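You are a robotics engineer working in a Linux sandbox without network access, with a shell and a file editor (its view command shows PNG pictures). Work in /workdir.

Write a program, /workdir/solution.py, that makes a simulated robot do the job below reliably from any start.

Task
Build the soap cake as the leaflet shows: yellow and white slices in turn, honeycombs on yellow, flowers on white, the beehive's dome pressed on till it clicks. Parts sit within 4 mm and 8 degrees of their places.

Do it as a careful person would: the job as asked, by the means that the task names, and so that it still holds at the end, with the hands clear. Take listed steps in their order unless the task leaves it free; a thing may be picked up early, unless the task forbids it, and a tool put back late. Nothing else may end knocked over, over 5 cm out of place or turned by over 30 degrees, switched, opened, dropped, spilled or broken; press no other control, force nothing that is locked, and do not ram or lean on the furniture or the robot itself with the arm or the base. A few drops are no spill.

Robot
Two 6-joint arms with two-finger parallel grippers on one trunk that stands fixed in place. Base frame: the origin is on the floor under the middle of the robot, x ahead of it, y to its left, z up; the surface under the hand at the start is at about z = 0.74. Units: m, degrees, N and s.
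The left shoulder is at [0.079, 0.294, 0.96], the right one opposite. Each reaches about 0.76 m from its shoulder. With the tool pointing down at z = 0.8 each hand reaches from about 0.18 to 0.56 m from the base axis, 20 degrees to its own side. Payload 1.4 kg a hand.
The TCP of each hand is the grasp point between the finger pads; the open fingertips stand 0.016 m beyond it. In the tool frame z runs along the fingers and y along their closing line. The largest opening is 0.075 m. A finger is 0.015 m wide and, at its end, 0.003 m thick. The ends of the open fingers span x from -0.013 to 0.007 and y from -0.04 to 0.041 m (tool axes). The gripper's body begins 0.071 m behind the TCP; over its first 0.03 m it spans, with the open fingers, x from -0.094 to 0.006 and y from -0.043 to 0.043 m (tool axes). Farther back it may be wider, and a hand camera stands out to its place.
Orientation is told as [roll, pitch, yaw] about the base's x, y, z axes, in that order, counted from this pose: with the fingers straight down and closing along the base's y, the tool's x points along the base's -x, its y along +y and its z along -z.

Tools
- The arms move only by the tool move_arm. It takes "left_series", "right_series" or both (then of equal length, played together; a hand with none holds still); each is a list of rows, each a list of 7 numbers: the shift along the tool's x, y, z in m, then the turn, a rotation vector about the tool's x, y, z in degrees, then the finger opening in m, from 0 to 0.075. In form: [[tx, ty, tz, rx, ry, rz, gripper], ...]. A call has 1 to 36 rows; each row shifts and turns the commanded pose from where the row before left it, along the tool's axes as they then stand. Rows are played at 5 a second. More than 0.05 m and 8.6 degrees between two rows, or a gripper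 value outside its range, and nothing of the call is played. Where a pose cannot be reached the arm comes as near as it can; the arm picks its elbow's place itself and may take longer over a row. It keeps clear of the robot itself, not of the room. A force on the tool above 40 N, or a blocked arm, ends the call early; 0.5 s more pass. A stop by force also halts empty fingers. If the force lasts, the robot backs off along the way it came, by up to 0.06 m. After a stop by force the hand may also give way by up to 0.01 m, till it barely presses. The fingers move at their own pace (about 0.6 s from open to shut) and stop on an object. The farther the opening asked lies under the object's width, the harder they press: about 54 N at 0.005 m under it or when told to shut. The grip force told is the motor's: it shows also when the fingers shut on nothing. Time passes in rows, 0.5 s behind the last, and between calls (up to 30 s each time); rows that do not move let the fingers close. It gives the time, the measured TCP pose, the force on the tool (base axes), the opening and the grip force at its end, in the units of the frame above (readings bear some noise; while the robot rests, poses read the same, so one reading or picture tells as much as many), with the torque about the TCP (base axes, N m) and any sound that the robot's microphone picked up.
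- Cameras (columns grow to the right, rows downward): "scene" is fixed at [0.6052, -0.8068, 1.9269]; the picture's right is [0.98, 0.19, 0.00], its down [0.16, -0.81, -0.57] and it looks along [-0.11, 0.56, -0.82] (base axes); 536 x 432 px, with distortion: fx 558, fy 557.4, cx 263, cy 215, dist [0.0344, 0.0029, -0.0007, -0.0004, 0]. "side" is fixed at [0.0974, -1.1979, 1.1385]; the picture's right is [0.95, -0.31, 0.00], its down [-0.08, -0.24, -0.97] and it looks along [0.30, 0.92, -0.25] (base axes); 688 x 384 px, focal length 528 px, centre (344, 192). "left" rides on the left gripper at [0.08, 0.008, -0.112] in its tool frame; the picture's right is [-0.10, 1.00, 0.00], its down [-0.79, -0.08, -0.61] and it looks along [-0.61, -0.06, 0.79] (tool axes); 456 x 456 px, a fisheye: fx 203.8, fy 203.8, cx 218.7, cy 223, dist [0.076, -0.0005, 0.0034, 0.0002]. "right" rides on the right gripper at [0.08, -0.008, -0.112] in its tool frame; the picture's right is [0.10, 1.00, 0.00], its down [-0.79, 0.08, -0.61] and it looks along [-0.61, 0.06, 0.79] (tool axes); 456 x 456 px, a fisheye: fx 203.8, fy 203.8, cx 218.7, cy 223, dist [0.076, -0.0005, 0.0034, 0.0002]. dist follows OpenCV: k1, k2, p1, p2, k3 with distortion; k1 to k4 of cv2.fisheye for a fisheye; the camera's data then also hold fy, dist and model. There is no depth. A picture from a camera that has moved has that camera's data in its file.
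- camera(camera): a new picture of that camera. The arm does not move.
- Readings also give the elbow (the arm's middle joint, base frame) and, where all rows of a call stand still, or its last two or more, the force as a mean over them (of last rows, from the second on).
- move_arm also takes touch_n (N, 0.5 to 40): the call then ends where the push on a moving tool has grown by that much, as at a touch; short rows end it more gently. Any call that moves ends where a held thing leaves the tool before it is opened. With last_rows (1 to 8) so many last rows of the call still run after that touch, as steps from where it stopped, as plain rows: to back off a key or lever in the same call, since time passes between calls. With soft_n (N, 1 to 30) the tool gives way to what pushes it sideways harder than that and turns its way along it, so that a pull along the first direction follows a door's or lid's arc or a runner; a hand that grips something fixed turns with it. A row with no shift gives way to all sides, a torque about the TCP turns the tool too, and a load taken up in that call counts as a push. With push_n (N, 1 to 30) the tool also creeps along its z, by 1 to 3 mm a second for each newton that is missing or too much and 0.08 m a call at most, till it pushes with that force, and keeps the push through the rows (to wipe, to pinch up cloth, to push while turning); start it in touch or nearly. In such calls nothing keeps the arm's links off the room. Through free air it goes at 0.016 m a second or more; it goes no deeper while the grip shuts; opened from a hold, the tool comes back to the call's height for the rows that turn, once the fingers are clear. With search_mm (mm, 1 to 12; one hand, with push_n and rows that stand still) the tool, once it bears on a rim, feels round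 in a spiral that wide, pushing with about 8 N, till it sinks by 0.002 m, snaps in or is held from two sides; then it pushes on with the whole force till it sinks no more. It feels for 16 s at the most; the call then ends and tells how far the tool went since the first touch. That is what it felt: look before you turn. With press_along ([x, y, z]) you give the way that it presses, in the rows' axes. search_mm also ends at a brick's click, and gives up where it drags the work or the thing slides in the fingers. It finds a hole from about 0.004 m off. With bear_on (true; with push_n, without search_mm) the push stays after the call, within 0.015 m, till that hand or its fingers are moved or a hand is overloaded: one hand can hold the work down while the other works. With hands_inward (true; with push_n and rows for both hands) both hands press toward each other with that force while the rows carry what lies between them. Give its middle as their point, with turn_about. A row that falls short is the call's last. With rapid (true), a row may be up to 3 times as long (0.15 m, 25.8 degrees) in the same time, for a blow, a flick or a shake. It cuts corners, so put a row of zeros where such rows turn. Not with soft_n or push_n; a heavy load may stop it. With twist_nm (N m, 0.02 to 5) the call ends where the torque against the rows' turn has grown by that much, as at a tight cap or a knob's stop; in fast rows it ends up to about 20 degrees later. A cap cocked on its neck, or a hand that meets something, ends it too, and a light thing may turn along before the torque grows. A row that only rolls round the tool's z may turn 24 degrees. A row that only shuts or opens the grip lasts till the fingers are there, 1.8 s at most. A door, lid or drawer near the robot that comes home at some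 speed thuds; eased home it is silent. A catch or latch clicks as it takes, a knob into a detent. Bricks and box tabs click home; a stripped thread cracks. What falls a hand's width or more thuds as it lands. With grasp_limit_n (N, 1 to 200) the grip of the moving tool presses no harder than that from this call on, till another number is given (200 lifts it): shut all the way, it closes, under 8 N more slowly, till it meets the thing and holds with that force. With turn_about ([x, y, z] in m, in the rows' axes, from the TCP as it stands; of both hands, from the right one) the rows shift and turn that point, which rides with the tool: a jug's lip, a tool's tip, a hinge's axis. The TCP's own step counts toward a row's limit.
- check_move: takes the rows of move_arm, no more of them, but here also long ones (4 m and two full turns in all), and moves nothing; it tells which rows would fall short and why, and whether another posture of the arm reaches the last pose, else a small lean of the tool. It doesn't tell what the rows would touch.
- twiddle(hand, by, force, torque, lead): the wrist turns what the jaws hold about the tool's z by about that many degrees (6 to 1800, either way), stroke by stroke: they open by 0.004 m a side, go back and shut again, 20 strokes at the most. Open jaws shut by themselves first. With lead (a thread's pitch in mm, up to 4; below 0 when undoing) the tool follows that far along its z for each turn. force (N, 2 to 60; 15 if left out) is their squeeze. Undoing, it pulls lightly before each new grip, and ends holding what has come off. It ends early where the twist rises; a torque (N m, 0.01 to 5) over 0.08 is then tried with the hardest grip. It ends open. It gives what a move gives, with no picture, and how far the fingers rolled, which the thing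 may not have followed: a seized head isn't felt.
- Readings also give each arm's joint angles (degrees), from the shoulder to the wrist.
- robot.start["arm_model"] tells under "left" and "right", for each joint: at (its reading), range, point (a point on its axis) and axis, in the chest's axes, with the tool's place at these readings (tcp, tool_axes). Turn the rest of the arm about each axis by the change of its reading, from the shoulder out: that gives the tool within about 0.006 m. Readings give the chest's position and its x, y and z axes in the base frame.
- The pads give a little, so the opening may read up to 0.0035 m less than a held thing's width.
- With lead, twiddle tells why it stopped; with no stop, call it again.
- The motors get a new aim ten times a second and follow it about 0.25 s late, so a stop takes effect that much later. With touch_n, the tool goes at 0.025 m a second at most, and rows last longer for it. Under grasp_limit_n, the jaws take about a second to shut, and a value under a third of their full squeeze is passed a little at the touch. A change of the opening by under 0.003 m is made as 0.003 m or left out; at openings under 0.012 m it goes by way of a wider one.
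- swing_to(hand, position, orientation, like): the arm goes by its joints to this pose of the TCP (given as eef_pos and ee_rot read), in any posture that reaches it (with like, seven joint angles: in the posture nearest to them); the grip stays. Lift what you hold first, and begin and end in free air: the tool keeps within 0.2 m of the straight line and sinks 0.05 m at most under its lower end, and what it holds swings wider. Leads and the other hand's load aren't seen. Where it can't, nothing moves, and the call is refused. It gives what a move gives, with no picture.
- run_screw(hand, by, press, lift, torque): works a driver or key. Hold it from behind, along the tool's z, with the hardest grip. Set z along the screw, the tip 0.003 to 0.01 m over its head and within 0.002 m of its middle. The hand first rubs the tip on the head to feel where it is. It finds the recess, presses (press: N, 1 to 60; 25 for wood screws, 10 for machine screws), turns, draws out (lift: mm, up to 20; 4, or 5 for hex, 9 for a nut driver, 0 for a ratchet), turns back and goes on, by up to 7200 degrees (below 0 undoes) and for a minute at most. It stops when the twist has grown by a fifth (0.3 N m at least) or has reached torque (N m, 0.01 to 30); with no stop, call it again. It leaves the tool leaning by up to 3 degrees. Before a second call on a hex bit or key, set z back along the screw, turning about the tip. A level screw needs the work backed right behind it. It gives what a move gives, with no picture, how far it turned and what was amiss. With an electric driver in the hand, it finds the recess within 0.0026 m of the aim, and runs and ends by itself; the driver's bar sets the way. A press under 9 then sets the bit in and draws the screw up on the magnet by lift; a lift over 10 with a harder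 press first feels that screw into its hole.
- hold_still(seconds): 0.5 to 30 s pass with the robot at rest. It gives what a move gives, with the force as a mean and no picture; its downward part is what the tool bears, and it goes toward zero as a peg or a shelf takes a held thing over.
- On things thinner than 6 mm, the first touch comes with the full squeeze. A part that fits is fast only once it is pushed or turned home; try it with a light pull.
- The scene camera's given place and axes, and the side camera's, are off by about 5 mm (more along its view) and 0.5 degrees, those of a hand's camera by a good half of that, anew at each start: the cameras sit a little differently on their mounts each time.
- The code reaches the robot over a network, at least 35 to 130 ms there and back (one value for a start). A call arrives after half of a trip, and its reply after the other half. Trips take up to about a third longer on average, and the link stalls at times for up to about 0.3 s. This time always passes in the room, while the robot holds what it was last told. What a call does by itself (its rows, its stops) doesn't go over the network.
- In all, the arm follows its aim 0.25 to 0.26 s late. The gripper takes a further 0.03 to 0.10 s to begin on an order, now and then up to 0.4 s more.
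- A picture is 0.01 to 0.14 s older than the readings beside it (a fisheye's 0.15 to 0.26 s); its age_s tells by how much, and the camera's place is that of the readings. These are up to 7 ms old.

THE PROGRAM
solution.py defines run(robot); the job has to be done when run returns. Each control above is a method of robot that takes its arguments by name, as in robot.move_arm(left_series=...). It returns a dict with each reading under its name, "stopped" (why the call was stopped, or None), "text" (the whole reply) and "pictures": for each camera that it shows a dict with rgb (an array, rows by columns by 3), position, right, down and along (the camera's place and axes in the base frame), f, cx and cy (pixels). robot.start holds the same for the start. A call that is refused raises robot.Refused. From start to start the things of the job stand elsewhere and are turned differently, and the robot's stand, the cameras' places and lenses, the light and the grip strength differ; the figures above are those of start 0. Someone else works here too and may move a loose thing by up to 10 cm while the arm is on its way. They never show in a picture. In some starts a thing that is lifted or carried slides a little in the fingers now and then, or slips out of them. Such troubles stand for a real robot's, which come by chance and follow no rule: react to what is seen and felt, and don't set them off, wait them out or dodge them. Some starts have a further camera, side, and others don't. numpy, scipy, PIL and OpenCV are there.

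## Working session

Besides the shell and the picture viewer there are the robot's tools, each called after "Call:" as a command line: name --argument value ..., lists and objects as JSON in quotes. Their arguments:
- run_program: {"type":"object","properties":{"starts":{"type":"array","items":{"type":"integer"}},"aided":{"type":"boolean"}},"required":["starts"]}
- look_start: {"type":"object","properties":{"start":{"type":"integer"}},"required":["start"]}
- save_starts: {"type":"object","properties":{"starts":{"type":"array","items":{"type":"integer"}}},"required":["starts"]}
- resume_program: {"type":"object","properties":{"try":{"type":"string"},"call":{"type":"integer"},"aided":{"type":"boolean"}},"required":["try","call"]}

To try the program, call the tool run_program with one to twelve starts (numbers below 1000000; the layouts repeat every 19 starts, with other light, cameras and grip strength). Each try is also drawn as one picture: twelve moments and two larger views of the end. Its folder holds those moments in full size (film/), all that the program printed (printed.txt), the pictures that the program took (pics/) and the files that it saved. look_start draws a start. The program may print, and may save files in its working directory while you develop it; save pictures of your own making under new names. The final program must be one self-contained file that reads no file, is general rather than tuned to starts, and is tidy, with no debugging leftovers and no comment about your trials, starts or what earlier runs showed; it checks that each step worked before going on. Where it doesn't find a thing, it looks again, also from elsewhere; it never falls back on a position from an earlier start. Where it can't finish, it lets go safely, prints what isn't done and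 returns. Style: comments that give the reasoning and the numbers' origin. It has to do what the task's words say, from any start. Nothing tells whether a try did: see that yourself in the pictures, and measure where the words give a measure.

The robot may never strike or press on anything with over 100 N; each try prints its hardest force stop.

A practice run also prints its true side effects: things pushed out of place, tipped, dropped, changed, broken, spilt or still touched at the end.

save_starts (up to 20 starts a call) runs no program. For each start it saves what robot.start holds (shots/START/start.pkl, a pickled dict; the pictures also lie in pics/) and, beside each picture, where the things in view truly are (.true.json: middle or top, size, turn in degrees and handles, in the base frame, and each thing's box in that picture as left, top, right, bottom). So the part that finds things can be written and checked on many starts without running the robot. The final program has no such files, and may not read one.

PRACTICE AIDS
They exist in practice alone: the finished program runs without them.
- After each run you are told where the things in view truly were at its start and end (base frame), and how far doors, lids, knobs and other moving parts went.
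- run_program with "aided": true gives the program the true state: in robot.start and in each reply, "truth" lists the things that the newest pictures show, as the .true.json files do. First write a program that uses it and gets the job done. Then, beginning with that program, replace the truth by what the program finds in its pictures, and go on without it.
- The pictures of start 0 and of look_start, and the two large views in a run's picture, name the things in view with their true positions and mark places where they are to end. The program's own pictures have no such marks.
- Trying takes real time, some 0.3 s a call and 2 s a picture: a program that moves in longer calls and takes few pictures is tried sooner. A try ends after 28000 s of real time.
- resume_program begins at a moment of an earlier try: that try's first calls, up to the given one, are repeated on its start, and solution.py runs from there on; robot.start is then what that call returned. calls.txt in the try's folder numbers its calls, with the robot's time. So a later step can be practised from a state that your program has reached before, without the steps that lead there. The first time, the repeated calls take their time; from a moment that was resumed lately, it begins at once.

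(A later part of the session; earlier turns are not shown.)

```bash
cd /workdir && cat src/00_head.py src/10_pose.py src/20_shapes.py src/22_parts.py src/23_kinds.py
```

```text
"""Build the soap cake."""
import copy
import functools
import itertools

import cv2
import numpy as np
from scipy.linalg import block_diag
from scipy.spatial import ConvexHull
from scipy.spatial.transform import Rotation

MM = 0.001
DEG = np.pi / 180
UP = np.array([0.0, 0.0, 1.0])
TABLE = 0.74            # height of the table top, from the task
MAT = 6 * MM            # thickness of the two green mats
OPEN = 0.075            # widest opening of the fingers


# ---------------------------------------------------------------------------------------------
# Poses are 4 x 4 matrices. A twist is a small turn (rad) and a shift (m) of a named point.
# ---------------------------------------------------------------------------------------------

def turn(vector):
    return cv2.Rodrigues(np.asarray(vector, float))[0]


def pose(position=(0, 0, 0), rotation=np.eye(3)):
    result = np.eye(4)
    result[:3, :3], result[:3, 3] = rotation, position
    return result


def flat_pose(position, yaw=0.0):
    return pose(position, turn(UP * yaw))


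def inverse(frame):
    return pose(-frame[:3, :3].T @ frame[:3, 3], frame[:3, :3].T)


def carry(frame, points):
    return np.asarray(points) @ frame[:3, :3].T + frame[:3, 3]


def shifted(frame, shift):
    return pose(frame[:3, 3] + shift, frame[:3, :3])


def raised(frame, height):
    return shifted(frame, UP * height)


def nudged(frame, twist):
    return pose(frame[:3, 3] + twist[3:], turn(twist[:3]) @ frame[:3, :3])


def twist_between(start, end):
    rotation = Rotation.from_matrix(end[:3, :3] @ start[:3, :3].T)
    return np.r_[rotation.as_rotvec(), end[:3, 3] - start[:3, 3]]


def squared(axes):
    """The rotation nearest to three rounded axes."""
    left, _, right = np.linalg.svd(np.array(axes, float).T)
    return left @ right


def spread(degrees, millimetres):
    """Covariance of a twist, from one deviation or three for its turn and for its shift."""
    return np.diag(np.r_[np.ones(3) * degrees * DEG, np.ones(3) * millimetres * MM] ** 2)


def lever(offset):
    """Matrix that tells a twist at a point that lies `offset` farther on."""
    result = np.eye(6)
    result[3:, :3] = np.cross(np.eye(3), offset).T
    return result


def twist_axes(rotation):
    """Matrix that tells a twist, given in these axes, in the outer axes."""
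    return np.kron(np.eye(2), rotation)


def yaw_of(frame):
    return np.arctan2(frame[1, 0], frame[0, 0])


def lean_of(frames):
    return np.arccos(np.clip(frames[..., 2, 2], -1, 1))


def wrapped(angle, period=2 * np.pi):
    return (angle + period / 2) % period - period / 2


def length(vectors):
    return np.linalg.norm(vectors, axis=-1)


def unit(vectors):
    return vectors / (length(vectors)[..., None] + 1e-12)


def polar(radius, angles):
    return np.stack([radius * np.cos(angles), radius * np.sin(angles)], -1)


def circle(count, phase=0.0):
    return polar(1.0, phase + np.arange(count) * 2 * np.pi / count)


# ---------------------------------------------------------------------------------------------
# One arm, in a frame at shoulder height over its first axis. The figures are those of
# robot.start["arm_model"] with the upper arm upright, the forearm level and the tool down.
# ---------------------------------------------------------------------------------------------

DOWN = np.diag([-1.0, 1.0, -1.0])
JOINT_POINTS = np.array([[0, 0, 0], [0.02, 0, 0], [0.02, 0, 0.264],
                         [0.265, 0, 0.324], [0.265, 0, 0.25], [0.265, 0, 0.25]])
JOINT_AXES = np.array([[0, 0, 1.0], [0, 1, 0], [0, 1, 0], [0, 1, 0], [-1, 0, 0], [0, 0, -1]])
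TOOL_AT_REST = pose([0.221, 0, 0.0837], DOWN)
WRIST_IN_TOOL = np.array([-0.044, 0, -0.1663])
UPPER_ARM, WRIST_LINK = 0.264, 0.074
FOREARM, FOREARM_BEND = np.hypot(0.245, 0.06), np.arctan2(0.245, 0.06)
# The elbow's lower bound is where the arm is stretched; the others are the joints' ranges.
JOINT_LOW = np.array([-148, -88, -FOREARM_BEND / DEG, -178, -88, -118]) * DEG
JOINT_HIGH = np.array([148, 118, 85, -2, 88, 118]) * DEG


def tool_axes(heading, tilt):
    """Fingers that close level and lean from straight down by `tilt` toward `heading`."""
    return turn(UP * heading) @ turn([0, -tilt, 0]) @ DOWN


def forward(angles):
    """Tool pose, and a point and the direction of each joint's axis."""
    frame, points, axes = np.eye(4), [], []
    for point, axis, angle in zip(JOINT_POINTS, JOINT_AXES, angles):
        points.append(carry(frame, point))
        axes.append(frame[:3, :3] @ axis)
        rotation = turn(axis * angle)
        frame = frame @ pose(point - rotation @ point, rotation)
    return frame @ TOOL_AT_REST, np.array(points), np.array(axes)


def joint_twists(points, axes, at):
    return np.vstack([axes.T, np.cross(axes, at - points).T])


def backward(tools):
    """Joint angles for tool poses; beyond the arm's length, those of the stretched arm. The last
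    two axes meet in the wrist point, which lies in the plane of the three parallel joints."""
    x, y, z = np.moveaxis(tools[..., :3, :] @ np.r_[WRIST_IN_TOOL, 1], -1, 0)
    swivel = np.arctan2(y, x)
    rest = np.moveaxis(tools[..., :3, :3] * DOWN.diagonal(), (-2, -1), (0, 1))
    ahead = np.cos(swivel) * rest[0] + np.sin(swivel) * rest[1]
    aside = np.cos(swivel) * rest[1] - np.sin(swivel) * rest[0]
    pitch = np.arctan2(ahead[2], rest[2, 2])
    bend, roll = np.arcsin(np.clip(aside[2], -1, 1)), -np.arctan2(aside[0], aside[1])
    out = np.hypot(x, y) + WRIST_LINK * np.sin(pitch) - JOINT_POINTS[1, 0]
    high = z + WRIST_LINK * np.cos(pitch)
    cosine = (out ** 2 + high ** 2 - UPPER_ARM ** 2 - FOREARM ** 2) / (2 * UPPER_ARM * FOREARM)
    fold = np.arccos(np.clip(cosine, -1, 1))
    shoulder = np.arctan2(out, high) - np.arctan2(FOREARM * np.sin(fold),
                                                  UPPER_ARM + FOREARM * np.cos(fold))
    elbow = fold - FOREARM_BEND
    return np.stack([swivel, shoulder, elbow, pitch - shoulder - elbow, bend, roll], -1)


def weight_torques(tool, points, axes):
    """Rough gravity torque (N m) at each joint; only its course over postures matters."""
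    middles = [points[1:3].mean(0), points[2:4].mean(0), points[4] + 0.05 * tool[:3, 2]]
    torques = np.zeros(6)
    for middle, weight, last in zip(middles, (14.0, 10.0, 10.0), (2, 3, 5)):
        torques[:last] += (axes[:last] * np.cross(middle - points[:last], -UP * weight)).sum(1)
    return torques


# ---------------------------------------------------------------------------------------------
# Shapes: the edges that a camera sees, and convex blocks that hide things and take up room.
# ---------------------------------------------------------------------------------------------

PLANES = 16     # every block is kept as this many planes, so that blocks can be stacked


class Blocks:
    """Convex blocks: the planes round each, a ball that holds each, and all their corners."""

    def __init__(self, planes, middles, radii, corners):
        self.planes, self.middles, self.radii, self.corners = planes, middles, radii, corners

    @staticmethod
    def around(point_sets):
        planes, middles, radii = [], [], []
        for points in point_sets:
            faces = np.unique(ConvexHull(points).equations.round(6), axis=0)
            planes.append(faces[np.arange(PLANES) % len(faces)])
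            middles.append((points.min(0) + points.max(0)) / 2)
            radii.append(length(points - middles[-1]).max())
        return Blocks(np.array(planes), np.array(middles), np.array(radii), np.vstack(point_sets))

    @staticmethod
    def joined(groups):
        return Blocks(*(np.concatenate([getattr(group, name) for group in groups])
                        for name in ("planes", "middles", "radii", "corners")))

    def placed(self, frame):
        return Blocks(self.planes @ inverse(frame), carry(frame, self.middles), self.radii,
                      carry(frame, self.corners))

    def hide(self, eye, points, margin):
        """For each point and block: does the block, widened by margin, lie before the point?"""
        hidden = np.zeros((len(points), len(self.radii)), bool)
        sight, far = unit(points - eye), length(points - eye)
        along = sight @ (self.middles - eye).T
        aside = length(self.middles - eye) ** 2 - along ** 2
        near = (aside < (self.radii + margin) ** 2) & (along - self.radii < far[:, None])
        ray, block = np.nonzero(near)
        planes = self.planes[block]
        height = planes[..., :3] @ eye + planes[..., 3] - margin * length(planes[..., :2])
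        rate = (planes[..., :3] * sight[ray, None]).sum(-1) + 1e-12
        enters = np.where(rate < 0, -height / rate, 0).max(1)
        leaves = np.where(rate > 0, -height / rate, 9).min(1)
        hidden[ray, block] = enters < np.minimum(leaves, far[ray] - 2 * margin - MM)
        return hidden

    def clearance(self, points, enough=20 * MM):
        """Least distance from the points to any block (below zero inside), up to `enough`."""
        rough = length(points[:, None] - self.middles) - self.radii
        point, block = np.nonzero(rough < enough)
        planes = self.planes[block]
        heights = (planes[..., :3] * points[point, None]).sum(-1) + planes[..., 3]
        return heights.max(1).min(initial=enough)

    def gap_to(self, body, frame):
        """Least distance to a body (a shape or the gripper) in this pose, up to 20 mm."""
        return min(self.clearance(carry(frame, body.skin)),
                   body.blocks.clearance(carry(inverse(frame), self.corners)))


def prism(outline, low, high):
    return np.array([[x, y, z] for x, y in outline for z in (low, high)], float)


class Shape:
    """Edge samples and blocks of one kind of thing. Sizes are given in mm."""
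    SPACING = 2.5       # about 3 pixels at the distance of the fingertips
    CREASE = 52 * DEG   # blunter edges show only where they form the outline

    def __init__(self):
        self.samples, self.corners = [], []

    def line(self, start, end, faces=None, need=1, ridge=False, block=-1):
        """An edge between two faces. It shows when at least `need` of them face the camera; with
        need 0, when just one does."""
        start, end = np.asarray(start, float), np.asarray(end, float)
        faces = np.array([UP, -UP] if faces is None else faces)
        count = int(np.ceil(length(end - start) / self.SPACING))
        for step in range(count):
            point = start + (end - start) * (step + 0.5) / count
            self.samples.append(np.r_[point * MM, (end - start) * MM / count, faces.ravel(),
                                      need, ridge, block])
        return self

    def loft(self, outline, profile, middle=(0, 0), block=None):
        """The outline, scaled and raised along a profile of (scale, height) pairs."""
        rings = np.array([np.c_[outline * scale + middle, np.full(len(outline), height)]
                          for scale, height in profile])
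        ahead = np.roll(rings, -1, 1)
        faces = unit(np.cross(ahead[1:] - rings[:-1], rings[1:] - ahead[:-1]))
        own = -1 if block is None else len(self.corners)

        def edge(start, end, left, right):
            sharp = left @ right < np.cos(self.CREASE)
            hollow = np.cross(left, right) @ (end - start) < 0
            if sharp or not hollow and left @ right < 0.9999:
                self.line(start, end, [left, right], sharp * (1 + hollow), block=own)

        for band, corner in itertools.product(range(len(faces)), range(len(outline))):
            edge(rings[band, corner], rings[band + 1, corner],
                 faces[band, corner - 1], faces[band, corner])
            if band:
                edge(rings[band, corner], ahead[band, corner],
                     faces[band, corner], faces[band - 1, corner])
        if block is not None:
            self.block(block, profile[0][1], profile[-1][1])
        return self

    def lathe(self, profile, count=32):
        widest = max(radius for radius, _ in profile)
        return self.loft(circle(count), profile, block=circle(12) * widest * 1.02)

    def peg(self, radius, foot, top, tip, taper):
        return self.lathe([(radius, foot), (radius, top - taper), (tip, top), (0, top)], 12)

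    def mark(self, outline, height, side=1):
        """An outline drawn on a top face (or, with side -1, on a bottom face)."""
        for start, end in zip(outline, np.roll(outline, -1, 0)):
            self.line([*start, height], [*end, height], [UP * side, UP * side], block=0)
        return self

    def block(self, outline, low, high):
        self.corners.append(prism(outline, low, high) * MM)
        return self

    def done(self):
        data = np.array(self.samples)
        self.points, self.steps, self.left, self.right = np.split(data[:, :12], 4, 1)
        self.need, self.ridge, self.own = data[:, 12], data[:, 13] > 0, data[:, 14].astype(int)
        self.blocks = Blocks.around(self.corners) if self.corners else None
        self.skin, self.height = self.points[::5], self.points[:, 2].max()
        return self


G = dict(off=3.5, floor=14.0, rim=19.0, rin=88.8, rin0=88.8, rout=100.9, rout0=100.4, rib=15.8, cpr=5.08, cpt=3.17, cph=24.3,
         sx0=-30.9, sx1=23.7, sw0=10.1, sw1=30.4, sh=40.35, pegr=3.05, pegt=1.7, pegh=54.4, hole=3.35,
         hr=17.1, ch=13.45, dot=10.3, dotr=4.35, doth=12.05,
         f0=16.25, f1=15.6, f2=14.5, f3=12.4, fb=1., ft=.7, fz=11.6, fk=0.45, fh=13.4,
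         b0=22.1, b1=23.8, bh=13.8, s0=17.1, s1=18.9, s_h=13.8, v0=24.3, v1=26.5, vh=59.9, vs=96.2,
         lw=210., lz=3., lx=139., lh=264., vk=0., spr=2.9, spt=1.9, d0=11.7, d1=13.1, d2=13.4, d3=13.1, d4=11.3, d5=8.4, d6=3.2, dh=19.2)


def barrel(waist, belly, low, high):
    return [(waist + (belly - waist) * np.sin(part * np.pi), low + (high - low) * part)
            for part in (0, 0.2, 0.5, 0.8, 1)]


def make_shapes(g):
    shapes = {}
    shape = Shape().loft(circle(96), [(0, 0), (g['rout0'], 0), (g['rout'], g['rim']), (g['rin'], g['rim']),
                                      (g['rin'], g['floor']), (0, g['floor'])],
                         block=circle(12) * 102)
    shape.corners[0] = prism(circle(12) * 102, 0, g['floor']) * MM
    shape.peg(g['cpr'], g['floor'], g['cph'], g['cpt'], 6)
    for way in circle(8, np.pi / 8):
        shape.line([*way * 39, g['rib']], [*way * 86, g['rib']], ridge=True, block=0)
    for one, other in zip(circle(12), np.roll(circle(12), 1, 0)):
        shape.block([one * 92, one * 103, other * 92, other * 103], g['floor'], g['rim'])
    shapes['plate'] = shape.done()
    angles = np.linspace(-1, 1, 9) * np.arcsin(g['sw1'] / 85)
    outline = np.vstack([[g['sx0'], -g['sw0']], polar(85, angles) + [g['sx1'] - 85, 0], [g['sx0'], g['sw0']]])
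    shapes['slice'] = Shape().loft(outline, [(0, 0), (1, 0), (1, g['sh']), (0, g['sh'])], block=outline).peg(g['pegr'], g['sh'], g['pegh'], g['pegt'], 3).done()
    shape = Shape().loft(circle(6) * g['hr'], [(0, 0), (1, 0), (1, g['ch']), (0, g['ch'])], block=circle(6) * 17)
    for way in circle(6):
        cell = way * g['dot'] + circle(6) * g['dotr']
        for start, end, outward in zip(cell, np.roll(cell, -1, 0), circle(6, np.pi / 6)):
            for side, height in ((1, g['ch']), (-1, g['doth'])):
                shape.line([*start, height], [*end, height], [UP, [*outward * side, 0]], 2, block=0)
    shapes['comb'] = shape.mark(circle(12) * g['hole'], g['ch']).done()
    outline = circle(48) * np.tile([g[k] for k in 'f0 f1 f2 f3 f2 f1'.split()], 8)[:, None]
    shapes['flower'] = Shape().loft(outline, [(0, 0), (g['fb'], 0), (1, g['fz'] + g['fk'] * (g['f0'] - length(outline))), (g['ft'], g['fh']), (0, g['fh'])], block=circle(8) * 17).mark(circle(12) * g['hole'], g['fh']).done()
    for name, a, b, h in (('big', 'b0', 'b1', 'bh'), ('small', 's0', 's1', 's_h')):
        shapes[name] = Shape().lathe([(0, 0), *barrel(g[a], g[b], 0, g[h]), (0, g[h])]).mark(circle(12) * g['hole'], g[h]).done()
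    h = g['vh'] / 4
    shape = Shape()
    for k in range(4):
        shape.lathe([(0, k * h), *barrel(g['v0'] + g['vk'] * (k - 1.5), g['v1'] + g['vk'] * (k - 1.5), k * h, k * h + h)] + [(0, 4 * h)] * (k == 3))
    shape.peg(g['spr'], 4 * h, g['vs'], g['spt'], 3)
    shapes['hive'] = shape.done()
    shapes['dome'] = Shape().lathe([(0, 0)] + [(g[f'd{k}'], z * g['dh']) for k, z in enumerate((0, .15, .35, .55, .75, .9, 1))] + [(0, g['dh'])]).done()
    corners = np.array([(0, -g['lw'], g['lz']), (0, g['lw'], g['lz']), (g['lx'], g['lw'], g['lh']), (g['lx'], -g['lw'], g['lh'])])
    shape = Shape()
    for start, end in zip(corners, np.roll(corners, 1, 0)):
        shape.line(start, end, block=0)
    shape.corners.append(np.vstack([corners, corners * [1, 1, 0]]) * MM)
    shapes['leaflet'] = shape.done()
    return shapes


SHAPES = make_shapes(G)


class Kind:
    """A kind of thing: how many there are, the turn (degrees) after which one looks the same,
    the outline and height (mm) of its top face, and that face's tint. A tint is the logarithm of
    red over green and of green over blue, less the same for the grey table."""

    def __init__(self, name, count, shape, period, rim, top, tint):
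        self.name, self.count, self.shape, self.period = name, count, shape, period * DEG
        self.rim, self.top, self.tint = rim * MM, top * MM, np.array(tint)
        self.inner = length(self.rim).min()

    def likeness(self, tints):
        """From 0 to 1. Glare bleaches a tint down to half; its hue stays within 4 degrees."""
        share = np.clip(tints @ self.tint / (self.tint @ self.tint), 0.55, 1.25)
        off = length(tints - share[..., None] * self.tint) / (0.02 + 0.05 * length(self.tint))
        return np.exp(-0.5 * off ** 2).astype(np.float32)


def traced(corners, count=36):
    """Points evenly along a polygon."""
    corners = np.vstack([corners, corners[:1]])
    way = np.r_[0, np.cumsum(length(np.diff(corners, axis=0)))]
    at = (np.arange(count) + 0.5) / count * way[-1]
    return np.stack([np.interp(at, way, corners[:, axis]) for axis in (0, 1)], 1)


WEDGE = traced(SHAPES["slice"].corners[0][::2, :2] / MM)
HONEY = (0.33, 0.63)
PLATE = Kind("plate", 1, SHAPES["plate"], 45, circle(64) * 89, 19, (-0.02, -0.02))
YELLOW = Kind("yellow slice", 4, SHAPES["slice"], 360, WEDGE, 40.4, (0.18, 0.82))
WHITE = Kind("white slice", 4, SHAPES["slice"], 360, WEDGE, 40.4, (0.06, 0.12))
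HIVE = Kind("hive base", 1, SHAPES["hive"], 0, circle(24) * 25, 60, HONEY)
BIG_RING = Kind("big ring", 1, SHAPES["big"], 0, circle(24) * 23, 14, HONEY)
SMALL_RING = Kind("small ring", 1, SHAPES["small"], 0, circle(24) * 18, 14, HONEY)
DOME = Kind("dome", 1, SHAPES["dome"], 0, circle(24) * 13.5, 11, HONEY)
COMB = Kind("honeycomb", 4, SHAPES["comb"], 60, circle(24) * 15.5, 13.5, (0.33, 0.38))
FLOWER = Kind("flower", 4, SHAPES["flower"], 45, circle(24) * 15, 13, (0.49, -0.09))
LEAFLET = Kind("leaflet", 1, SHAPES["leaflet"], 360, circle(24) * 10, 260, (0.03, 0.05))
PARTS = [YELLOW, WHITE, HIVE, BIG_RING, SMALL_RING, DOME, COMB, FLOWER]     # the leaflet's order
```

```bash
cd /workdir && cat src/24_gripper.py src/25_holds.py src/30_view.py src/35_topmap.py
```

```text
# The gripper, in tool axes and mm: the task's figures, refined with pictures of the own fingers
# and of the other hand. Each cross-section of a finger is (z, x of its back edge, thickness).
FINGER = [(15.0, -4.4, 2.6), (5.0, -14.4, 4.2), (-12.0, -25.9, 7.0), (-40.0, -45.3, 18.7),
          (-52.0, -70.0, 24.0), (-60.0, -97.0, 26.0), (-71.0, -97.0, 26.0)]
FINGER_FRONT = 6.2


@functools.lru_cache(maxsize=None)
def finger_outline(opening):
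    """The edges of both fingers that the own camera sees against what lies behind."""
    shape, near = Shape(), FINGER[:4]
    for side in (1, -1):
        corners = ([(back, 0, z) for z, back, _ in near[::-1]] + [(FINGER_FRONT, 0, near[0][0])]
                   + [(FINGER_FRONT, thick, z) for z, _, thick in near])
        corners = [(x, side * (opening / 2 + y), z) for x, y, z in corners]
        for start, end in zip(corners, corners[1:]):
            shape.line(start, end)
    return shape.done()


class Solid:
    """Blocks between pairs of like cross-sections, with points all along their edges."""

    def __init__(self, pairs):
        pairs = [np.array(pair, float) * MM for pair in pairs]
        self.blocks = Blocks.around([np.vstack(pair) for pair in pairs])
        ends = [(np.vstack([one, other, one]),
                 np.vstack([np.roll(one, 1, 0), np.roll(other, 1, 0), other]))
                for one, other in pairs]
        self.skin = np.vstack([np.linspace(start, end, int(length(end - start) / (7 * MM)) + 2)
                               for starts, stops in ends for start, end in zip(starts, stops)])


def oblong(x_range, y_range, z):
    return [(x_range[i], y_range[j], z) for i, j in ((0, 0), (1, 0), (1, 1), (0, 1))]


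@functools.lru_cache(maxsize=None)
def gripper(opening, with_camera=True):
    pairs = []
    for side in (1, -1):
        sections = [oblong((back, FINGER_FRONT), side * (opening / 2 + np.array([0, thick])), z)
                    for z, back, thick in FINGER]
        pairs += zip(sections, sections[1:])
    pairs.append([oblong((-95, 8), (-57, 57), z) for z in (-71, -100)])                 # rails
    pairs.append([oblong((-74, -14), (-30, 30), z) for z in (-100, -270)])              # wrist
    if with_camera:
        pairs.append([oblong((66, 104), (-26, 26), z) for z in (-99, -137)])            # camera
        pairs.append([oblong((-14, 70), (-12, 12), z) for z in (-110, -130)])           # its stalk
    return Solid(pairs)


PINCH = np.array([0.5, 0, 10]) * MM     # where the axis of a held part crosses the pads


class Hold:
    """One way to hold a part: the tool's pose in the part's frame. The fingers close on a `width`
    about `middle` and reach down to `floor` (all mm). `cost` ranks it among the others."""

    def __init__(self, heading, tilt, width, floor, middle=0.0, cost=0.0):
        axes = tool_axes(heading * DEG, tilt * DEG)
        tip = np.array([[x, 0, FINGER[0][0] + 0.5] for x in (FINGER[0][1], FINGER_FRONT)]) * MM
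        height = floor * MM - ((tip - PINCH) @ axes[2]).min()
        self.tool = pose([middle * MM, 0, height] - axes @ PINCH, axes)
        self.width, self.floor, self.cost = width * MM, floor * MM, cost


def holds(headings, *sizes, **more):
    return [Hold(heading, tilt, *sizes, **more)
            for heading in headings for tilt in range(-16, 65, 8)]


# Honeycombs are held by their flats, flowers by two pairs of petals, and slices by their two ends
# or, as that works from every side, by the peg. The fingertips stay 3 mm over what a part is on.
ANY_HEADING = range(0, 360, 15)
SLICE_HOLDS = (holds((90, 270), 54.6, 24, middle=-3.6) + holds((90, 270), 54.6, 31, -3.6, cost=0.3)
               + holds(ANY_HEADING, 6.1, 43, cost=1.0))
HOLDS = {YELLOW: SLICE_HOLDS, WHITE: SLICE_HOLDS,
         HIVE: holds(ANY_HEADING, 53, 44) + holds(ANY_HEADING, 5.8, 68, cost=0.5),
         BIG_RING: holds(ANY_HEADING, 47.6, 3), SMALL_RING: holds(ANY_HEADING, 37.8, 3),
         DOME: holds(ANY_HEADING, 26.8, 3), COMB: holds(range(0, 360, 60), 29.6, 3),
         FLOWER: holds(np.arange(22.5, 360, 45), 30.5, 3)}


# ---------------------------------------------------------------------------------------------
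# Pictures from the hand cameras
# ---------------------------------------------------------------------------------------------

class View:
    """One fisheye picture, with maps of its edges. It is used up before its hand moves on."""
    ZOOM = 2        # edges are looked up in an enlarged picture, to find them between pixels

    def __init__(self, picture, hand):
        self.rgb, self.hand = picture["rgb"], hand
        self.focal = np.array([picture["f"], picture["fy"]])
        self.centre = np.array([picture["cx"], picture["cy"]])
        self.bulge = np.r_[picture["dist"][3::-1], 1.0]
        image = self.rgb.astype(np.float32) / 255
        self.colour = cv2.GaussianBlur(image, (0, 0), 0.8)
        # The lens leaves the corners black; their border is no edge of any thing.
        lit = cv2.GaussianBlur(image.max(2), (0, 0), 1.0) > 0.035
        spans = cv2.convexHull(np.argwhere(lit)[:, ::-1].astype(np.int32))
        self.lit = cv2.erode(cv2.fillConvexPoly(np.zeros(lit.shape, np.uint8), spans, 1),
                             np.ones((11, 11), np.uint8), borderValue=0)
        large = cv2.resize(image, None, fx=self.ZOOM, fy=self.ZOOM, interpolation=cv2.INTER_CUBIC)
        large = cv2.GaussianBlur(large, (0, 0), 0.6 * self.ZOOM)
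        across = cv2.Sobel(large, cv2.CV_32F, 1, 0, scale=self.ZOOM / 8)
        down = cv2.Sobel(large, cv2.CV_32F, 0, 1, scale=self.ZOOM / 8)
        gold = (large[..., 0] - large[..., 2]) / (large.sum(2) + 0.1)
        gold = cv2.GaussianBlur(gold, (0, 0), self.ZOOM) - cv2.blur(gold, (31, 31))
        self.maps = np.dstack([(across * across).sum(2), (across * down).sum(2),
                               (down * down).sum(2), gold])
        # Most of a picture is bare table, so the median slope is the camera's grain.
        slopes = np.sqrt(self.maps[::4, ::4, 0] + self.maps[::4, ::4, 2])
        self.grain = max(2.0 * np.median(slopes[self.lit[::2, ::2] > 0]), 0.008)

    def tints(self):
        """Each pixel's tint. The table, which is grey and fills most of the view, is the zero."""
        tints = -np.diff(np.log(self.colour + 0.01), axis=2)
        grid = np.mgrid[0.2:0.66:0.01, -0.5:0.5:0.01, TABLE:1].reshape(3, -1).T
        pixels = self.project(grid)
        samples = self.look_up(tints, pixels)
        grey = (self.shows(pixels) & (pixels[:, 1] < 200) & (length(samples) < 0.15)
                & (self.look_up(self.colour, pixels)[:, 1] > 0.2))
        if grey.sum() > 100:
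            self.hand.grey = np.median(samples[grey], 0)
        return tints - self.hand.grey

    @property
    def frame(self):
        return self.hand.camera

    @property
    def eye(self):
        return self.frame[:3, 3]

    def project(self, points):
        local = (points - self.eye) @ self.frame[:3, :3]
        off_axis = length(local[..., :2]) + 1e-12
        angle = np.arctan2(off_axis, local[..., 2])
        radius = angle * np.polyval(self.bulge, angle ** 2)
        return local[..., :2] * (radius / off_axis)[..., None] * self.focal + self.centre

    def sight(self, pixels):
        plane = (pixels - self.centre) / self.focal
        radius = length(plane) + 1e-12
        angle = radius
        for _ in range(10):
            angle = radius / np.polyval(self.bulge, angle ** 2)
        local = np.concatenate([plane * (np.sin(angle) / radius)[..., None],
                                np.cos(angle)[..., None]], -1)
        return local @ self.frame[:3, :3].T

    def on_level(self, pixels, height):
        sight = self.sight(pixels)
        return self.eye + sight * ((height - self.eye[2]) / np.minimum(sight[..., 2:], -1e-6))

    def shows(self, pixels):
        return self.look_up(self.lit, pixels, cv2.INTER_NEAREST) > 0

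    @staticmethod
    def look_up(image, pixels, method=cv2.INTER_LINEAR):
        grid = pixels.astype(np.float32).reshape(len(pixels), -1, 2)
        values = cv2.remap(image, grid, None, method)
        return values.reshape(pixels.shape[:-1] + image.shape[2:])

    def strength(self, pixels, normals, ridge):
        """How clear an edge with this normal (or a gold ridge) is at each pixel; 1 is faint."""
        xx, xy, yy, gold = np.moveaxis(self.look_up(self.maps, (pixels + 0.5) * self.ZOOM - 0.5),
                                       -1, 0)
        nx, ny = normals.astype(np.float32).T[..., None]
        across = np.maximum(xx * nx * nx + 2 * xy * nx * ny + yy * ny * ny, 0)
        step = np.sqrt(across) - 0.7 * np.sqrt(np.maximum(xx + yy - across, 0))
        return np.maximum(np.where(ridge[:, None], gold / 0.025, step / self.grain), 0)


class Outline:
    """The edge samples of a shape that a view should show."""
    WORTH = 10      # the errors of one edge's samples go together: so many count as independent
    BLUR = 0.25     # pixels, the error of such a sample

    def __init__(self, view, shape, frame, others=None):
        self.view, self.shape = view, shape
        eye = carry(inverse(frame), view.eye)
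        toward = unit(eye - shape.points)
        facing = np.stack([(toward * shape.left).sum(1), (toward * shape.right).sum(1)])
        count = (facing > 0).sum(0)
        keep = np.where(shape.need == 0, count == 1, count >= shape.need)
        keep &= (shape.need == 0) | (facing.max(0) > 0.12)      # not on a face seen edge-on
        self.take(np.flatnonzero(keep), frame)
        self.whole = self.weights.sum()
        keep = view.shows(self.pixels) if len(self.index) else np.zeros(0, bool)
        if shape.blocks is not None:
            hidden = shape.blocks.hide(eye, self.points, 0.3 * MM)
            keep &= ~(hidden & (self.own[:, None] != np.arange(hidden.shape[1]))).any(1)
        if others is not None:
            keep &= ~others.hide(view.eye, carry(frame, self.points), 1.2 * MM).any(1)
        self.take(self.index[keep], frame)
        self.size = self.weights.sum()      # length in pixels

    def take(self, index, frame):
        self.index, self.points = index, self.shape.points[index]
        self.ridge, self.own = self.shape.ridge[index], self.shape.own[index]
        self.place(frame)

    def place(self, frame):
        self.world = carry(frame, self.points)
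        self.pixels = self.view.project(self.world)
        steps = self.view.project(self.world + self.shape.steps[self.index] @ frame[:3, :3].T)
        steps -= self.pixels
        self.weights = np.minimum(length(steps), 4.0)
        self.normals = unit(steps[:, ::-1] * [-1, 1])

    def scores(self, shifts):
        """Share of the outline that meets an edge, for each shift in the picture."""
        some = slice(None, None, 1 + len(self.index) // 200)
        strength = self.view.strength(self.pixels[some, None] + shifts, self.normals[some],
                                      self.ridge[some])
        return self.weights[some] @ (strength / (1 + strength)) / self.weights[some].sum()

    def gaps(self, reach):
        """Distance (pixels) from each sample to the likeliest edge, and how clear that is."""
        steps = np.arange(-np.ceil(2.5 * reach + 1), np.ceil(2.5 * reach + 1) + 0.1, 0.5)
        strength = self.view.strength(
            self.pixels[:, None] + self.normals[:, None] * steps[:, None], self.normals, self.ridge)
        before, here, after = strength[:, :-2], strength[:, 1:-1], strength[:, 2:]
        clear = ((here > before) & (here >= after)) * here ** 2 / (1 + here ** 2)
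        best = (clear * np.exp(-0.5 * (steps[1:-1] / reach) ** 2)).argmax(1)
        pick = np.arange(len(best)), best
        bend = np.minimum(before[pick] - 2 * here[pick] + after[pick], -1e-6)
        between = np.clip(0.25 * (before[pick] - after[pick]) / bend, -0.25, 0.25)
        return steps[best + 1] + between, clear[pick]

    def rates(self, origin):
        """Pixels that each sample moves along its normal for a twist at the origin."""
        moved = self.view.project(self.world[:, None] + np.eye(3) * 1e-5) - self.pixels[:, None]
        slope = (moved * self.normals[:, None]).sum(-1) / 1e-5
        return np.hstack([np.cross(self.world - origin, slope), slope])


class Fit:
    """Lays a shape over a picture, starting from a pose with a known doubt (6 x 6 covariance).
    Gives the twist to the best pose, what the picture tells about it, and a score from 0 to 1."""

    def __init__(self, view, shape, frame, doubt, others=None, period=2 * np.pi):
        self.view, self.shape, self.start, self.others = view, shape, frame, others
        self.doubt = doubt + np.diag([0.2 * DEG] * 3 + [0.2 * MM] * 3) ** 2
        self.twist, self.score, self.size, self.share = np.zeros(6), 0.0, 0.0, 0.0
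        self.frame, self.oddness = frame, 0.0
        outline = Outline(view, shape, frame, others)
        if outline.size > 20:
            self.search(outline, period)
            self.refine()

    def search(self, outline, period):
        """Tries all shifts in the picture, and turns about the vertical, within the doubt."""
        view, middle = self.view, outline.world.mean(0)
        rates = (view.project(middle + np.eye(3) * 1e-5) - view.project(middle)).T / 1e-5
        rates = rates @ lever(middle - self.start[:3, 3])[3:]
        spread = rates @ self.doubt @ rates.T + 0.5 * np.eye(2)
        reach = np.minimum(np.ceil(3.5 * np.sqrt(np.diag(spread))), 22)
        shifts = np.stack(np.meshgrid(*(np.arange(-r, r + 1) for r in reach)), -1).reshape(-1, 2)
        oddness = (shifts @ np.linalg.inv(spread) * shifts).sum(1)
        shifts, oddness = shifts[oddness < 14], oddness[oddness < 14]
        yaw_doubt = np.sqrt(self.doubt[2, 2])
        yaw_step = min(9 * DEG, 6 / np.ptp(outline.pixels, axis=0).max())   # 3 pixels at the rim
        count = int(min(3 * yaw_doubt, period / 2) / yaw_step + 0.4)
        best = -1.0
        for yaw in np.arange(-count, count + 1) * yaw_step:
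            twist = np.r_[0, 0, yaw, 0, 0, 0]
            turned = outline if yaw == 0 else Outline(view, self.shape, nudged(self.start, twist),
                                                      self.others)
            if turned.size < 20:
                continue
            scores = turned.scores(shifts) - 0.006 * (oddness + (yaw / yaw_doubt) ** 2)
            if scores.max() > best:
                best = scores.max()
                self.twist = twist + self.doubt @ rates.T @ np.linalg.solve(
                    spread - 0.4 * np.eye(2), shifts[scores.argmax()])

    def paint(self, kind):
        """How well the inside of the outline has the kind's tint."""
        middle = self.outline.pixels.mean(0)
        inside = middle + (self.outline.pixels - middle) * np.array([0.45, 0.8])[:, None, None]
        return kind.likeness(self.view.look_up(self.view.tints, inside)).mean()

    def refine(self):
        prior = np.linalg.inv(self.doubt)
        for step, reach in enumerate((2.0, 1.5, 1.2, 1.0, 0.8, 0.8, 0.8)):
            self.frame = nudged(self.start, self.twist)
            if step in (0, 3):
                outline = Outline(self.view, self.shape, self.frame, self.others)
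                if outline.size < 20:
                    return
            outline.place(self.frame)
            gaps, clear = outline.gaps(reach)
            weights = outline.weights * clear / (1 + (gaps / (0.6 * reach)) ** 2) ** 2
            # Long outlines have more independent stretches, about as the root of their length.
            weights *= outline.WORTH / outline.BLUR ** 2 / np.sqrt(150 * outline.size)
            rates = outline.rates(self.frame[:3, 3])
            self.information = rates.T * weights @ rates
            self.pull = rates.T @ (weights * gaps) + self.information @ self.twist
            self.twist = np.linalg.solve(self.information + prior, self.pull)
        self.frame, self.outline = nudged(self.start, self.twist), outline
        self.size, self.share = outline.size, outline.size / outline.whole
        self.score = outline.weights @ (clear * np.exp(-gaps ** 2)) / outline.weights.sum()
        self.oddness = self.twist @ prior @ self.twist


class TopMap:
    """A picture redrawn as a map of one level above the table. A top face on that level has its
    true outline there, wherever it lies, so that it can be looked for by sliding that outline."""
    STEP = 2 * MM

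    def __init__(self, view, level, middle, screens):
        # Only steep sights are of use, and the table reaches about 0.6 m to each side of the plate.
        self.view, self.screens = view, screens
        reach = 1.6 * (view.eye[2] - level)
        xs = np.arange(max(view.eye[0] - reach, 0.12), min(view.eye[0] + reach, 0.88), self.STEP)
        ys = np.arange(view.eye[1] - reach, view.eye[1] + reach, self.STEP)
        self.points = np.stack(np.meshgrid(xs, ys, [level], indexing="ij"), -1)[:, :, 0]
        pixels = view.project(self.points)
        colour = view.look_up(view.colour, pixels)
        self.usable = (view.shows(pixels) & (length(self.points - view.eye) < 1.2 * reach)
                       & (np.abs(self.points[..., 1] - middle) < 0.62))
        self.tints = view.look_up(view.tints, pixels)
        along_x, along_y = (cv2.Sobel(colour, cv2.CV_32F, 1 - axis, axis, scale=1 / 8)
                            for axis in (1, 0))
        self.edges = []
        for x, y in circle(16)[:8].astype(np.float32):
            step = length(along_x * x + along_y * y) - 0.7 * length(along_y * x - along_x * y)
            step = np.maximum(cv2.dilate(step, np.ones((2, 2), np.uint8)), 0) / view.grain
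            self.edges.append(np.pad(step / (1 + step) * self.usable, 60))
        self.edges = np.array(self.edges)

    def likely_places(self, kind, most=6):
        """Middles and yaws of the top faces that match best in tint and outline."""
        likeness = kind.likeness(self.tints)
        if kind is HIVE:    # its top hardly stands out from its side, but its side is tall
            for depth in (0.03, 0.055):
                pixels = self.view.project(self.points - UP * depth)
                likeness *= kind.likeness(self.view.look_up(self.view.tints, pixels))
        likeness = cv2.GaussianBlur(likeness, (0, 0), 0.4 * kind.inner / self.STEP)
        rows, columns = np.nonzero(self.usable & ((likeness > 0.3) | (kind is PLATE)))
        if not len(rows):
            return
        yaws = np.arange(0, 360, 10) * DEG if kind.period > np.pi else [0.0]
        shares = np.zeros((len(yaws), len(rows)), np.float32)
        start = np.ravel_multi_index((0, rows + 60, columns + 60), self.edges.shape)
        for share, yaw in zip(shares, yaws):
            rim = kind.rim @ turn(UP * yaw)[:2, :2].T
            run = np.roll(rim, -1, 0) - np.roll(rim, 1, 0)
            normals = np.round(np.arctan2(-run[:, 0], run[:, 1]) / (np.pi / 8)).astype(int) % 8
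            offsets = np.c_[normals, np.round(rim / self.STEP).astype(int)] @ self.edges.strides
            for offset in offsets // self.edges.itemsize:
                share += self.edges.take(start + offset) / len(rim)
        scores = shares.max(0) * (1 if kind is PLATE else likeness[rows, columns] ** 0.25)
        if kind is HIVE:
            scores = likeness[rows, columns]
        points = self.points[rows, columns]
        while most and scores.max() > 0.3:
            best = scores.argmax()
            scores[length(points - points[best]) < 0.9 * kind.inner] = 0
            inside = points[best] + 8 * MM * unit(points[best] - self.view.eye)
            if not self.screens.hide(self.view.eye, inside[None], MM).any():
                most -= 1
                yield points[best], yaws[shares[:, best].argmax()]
```

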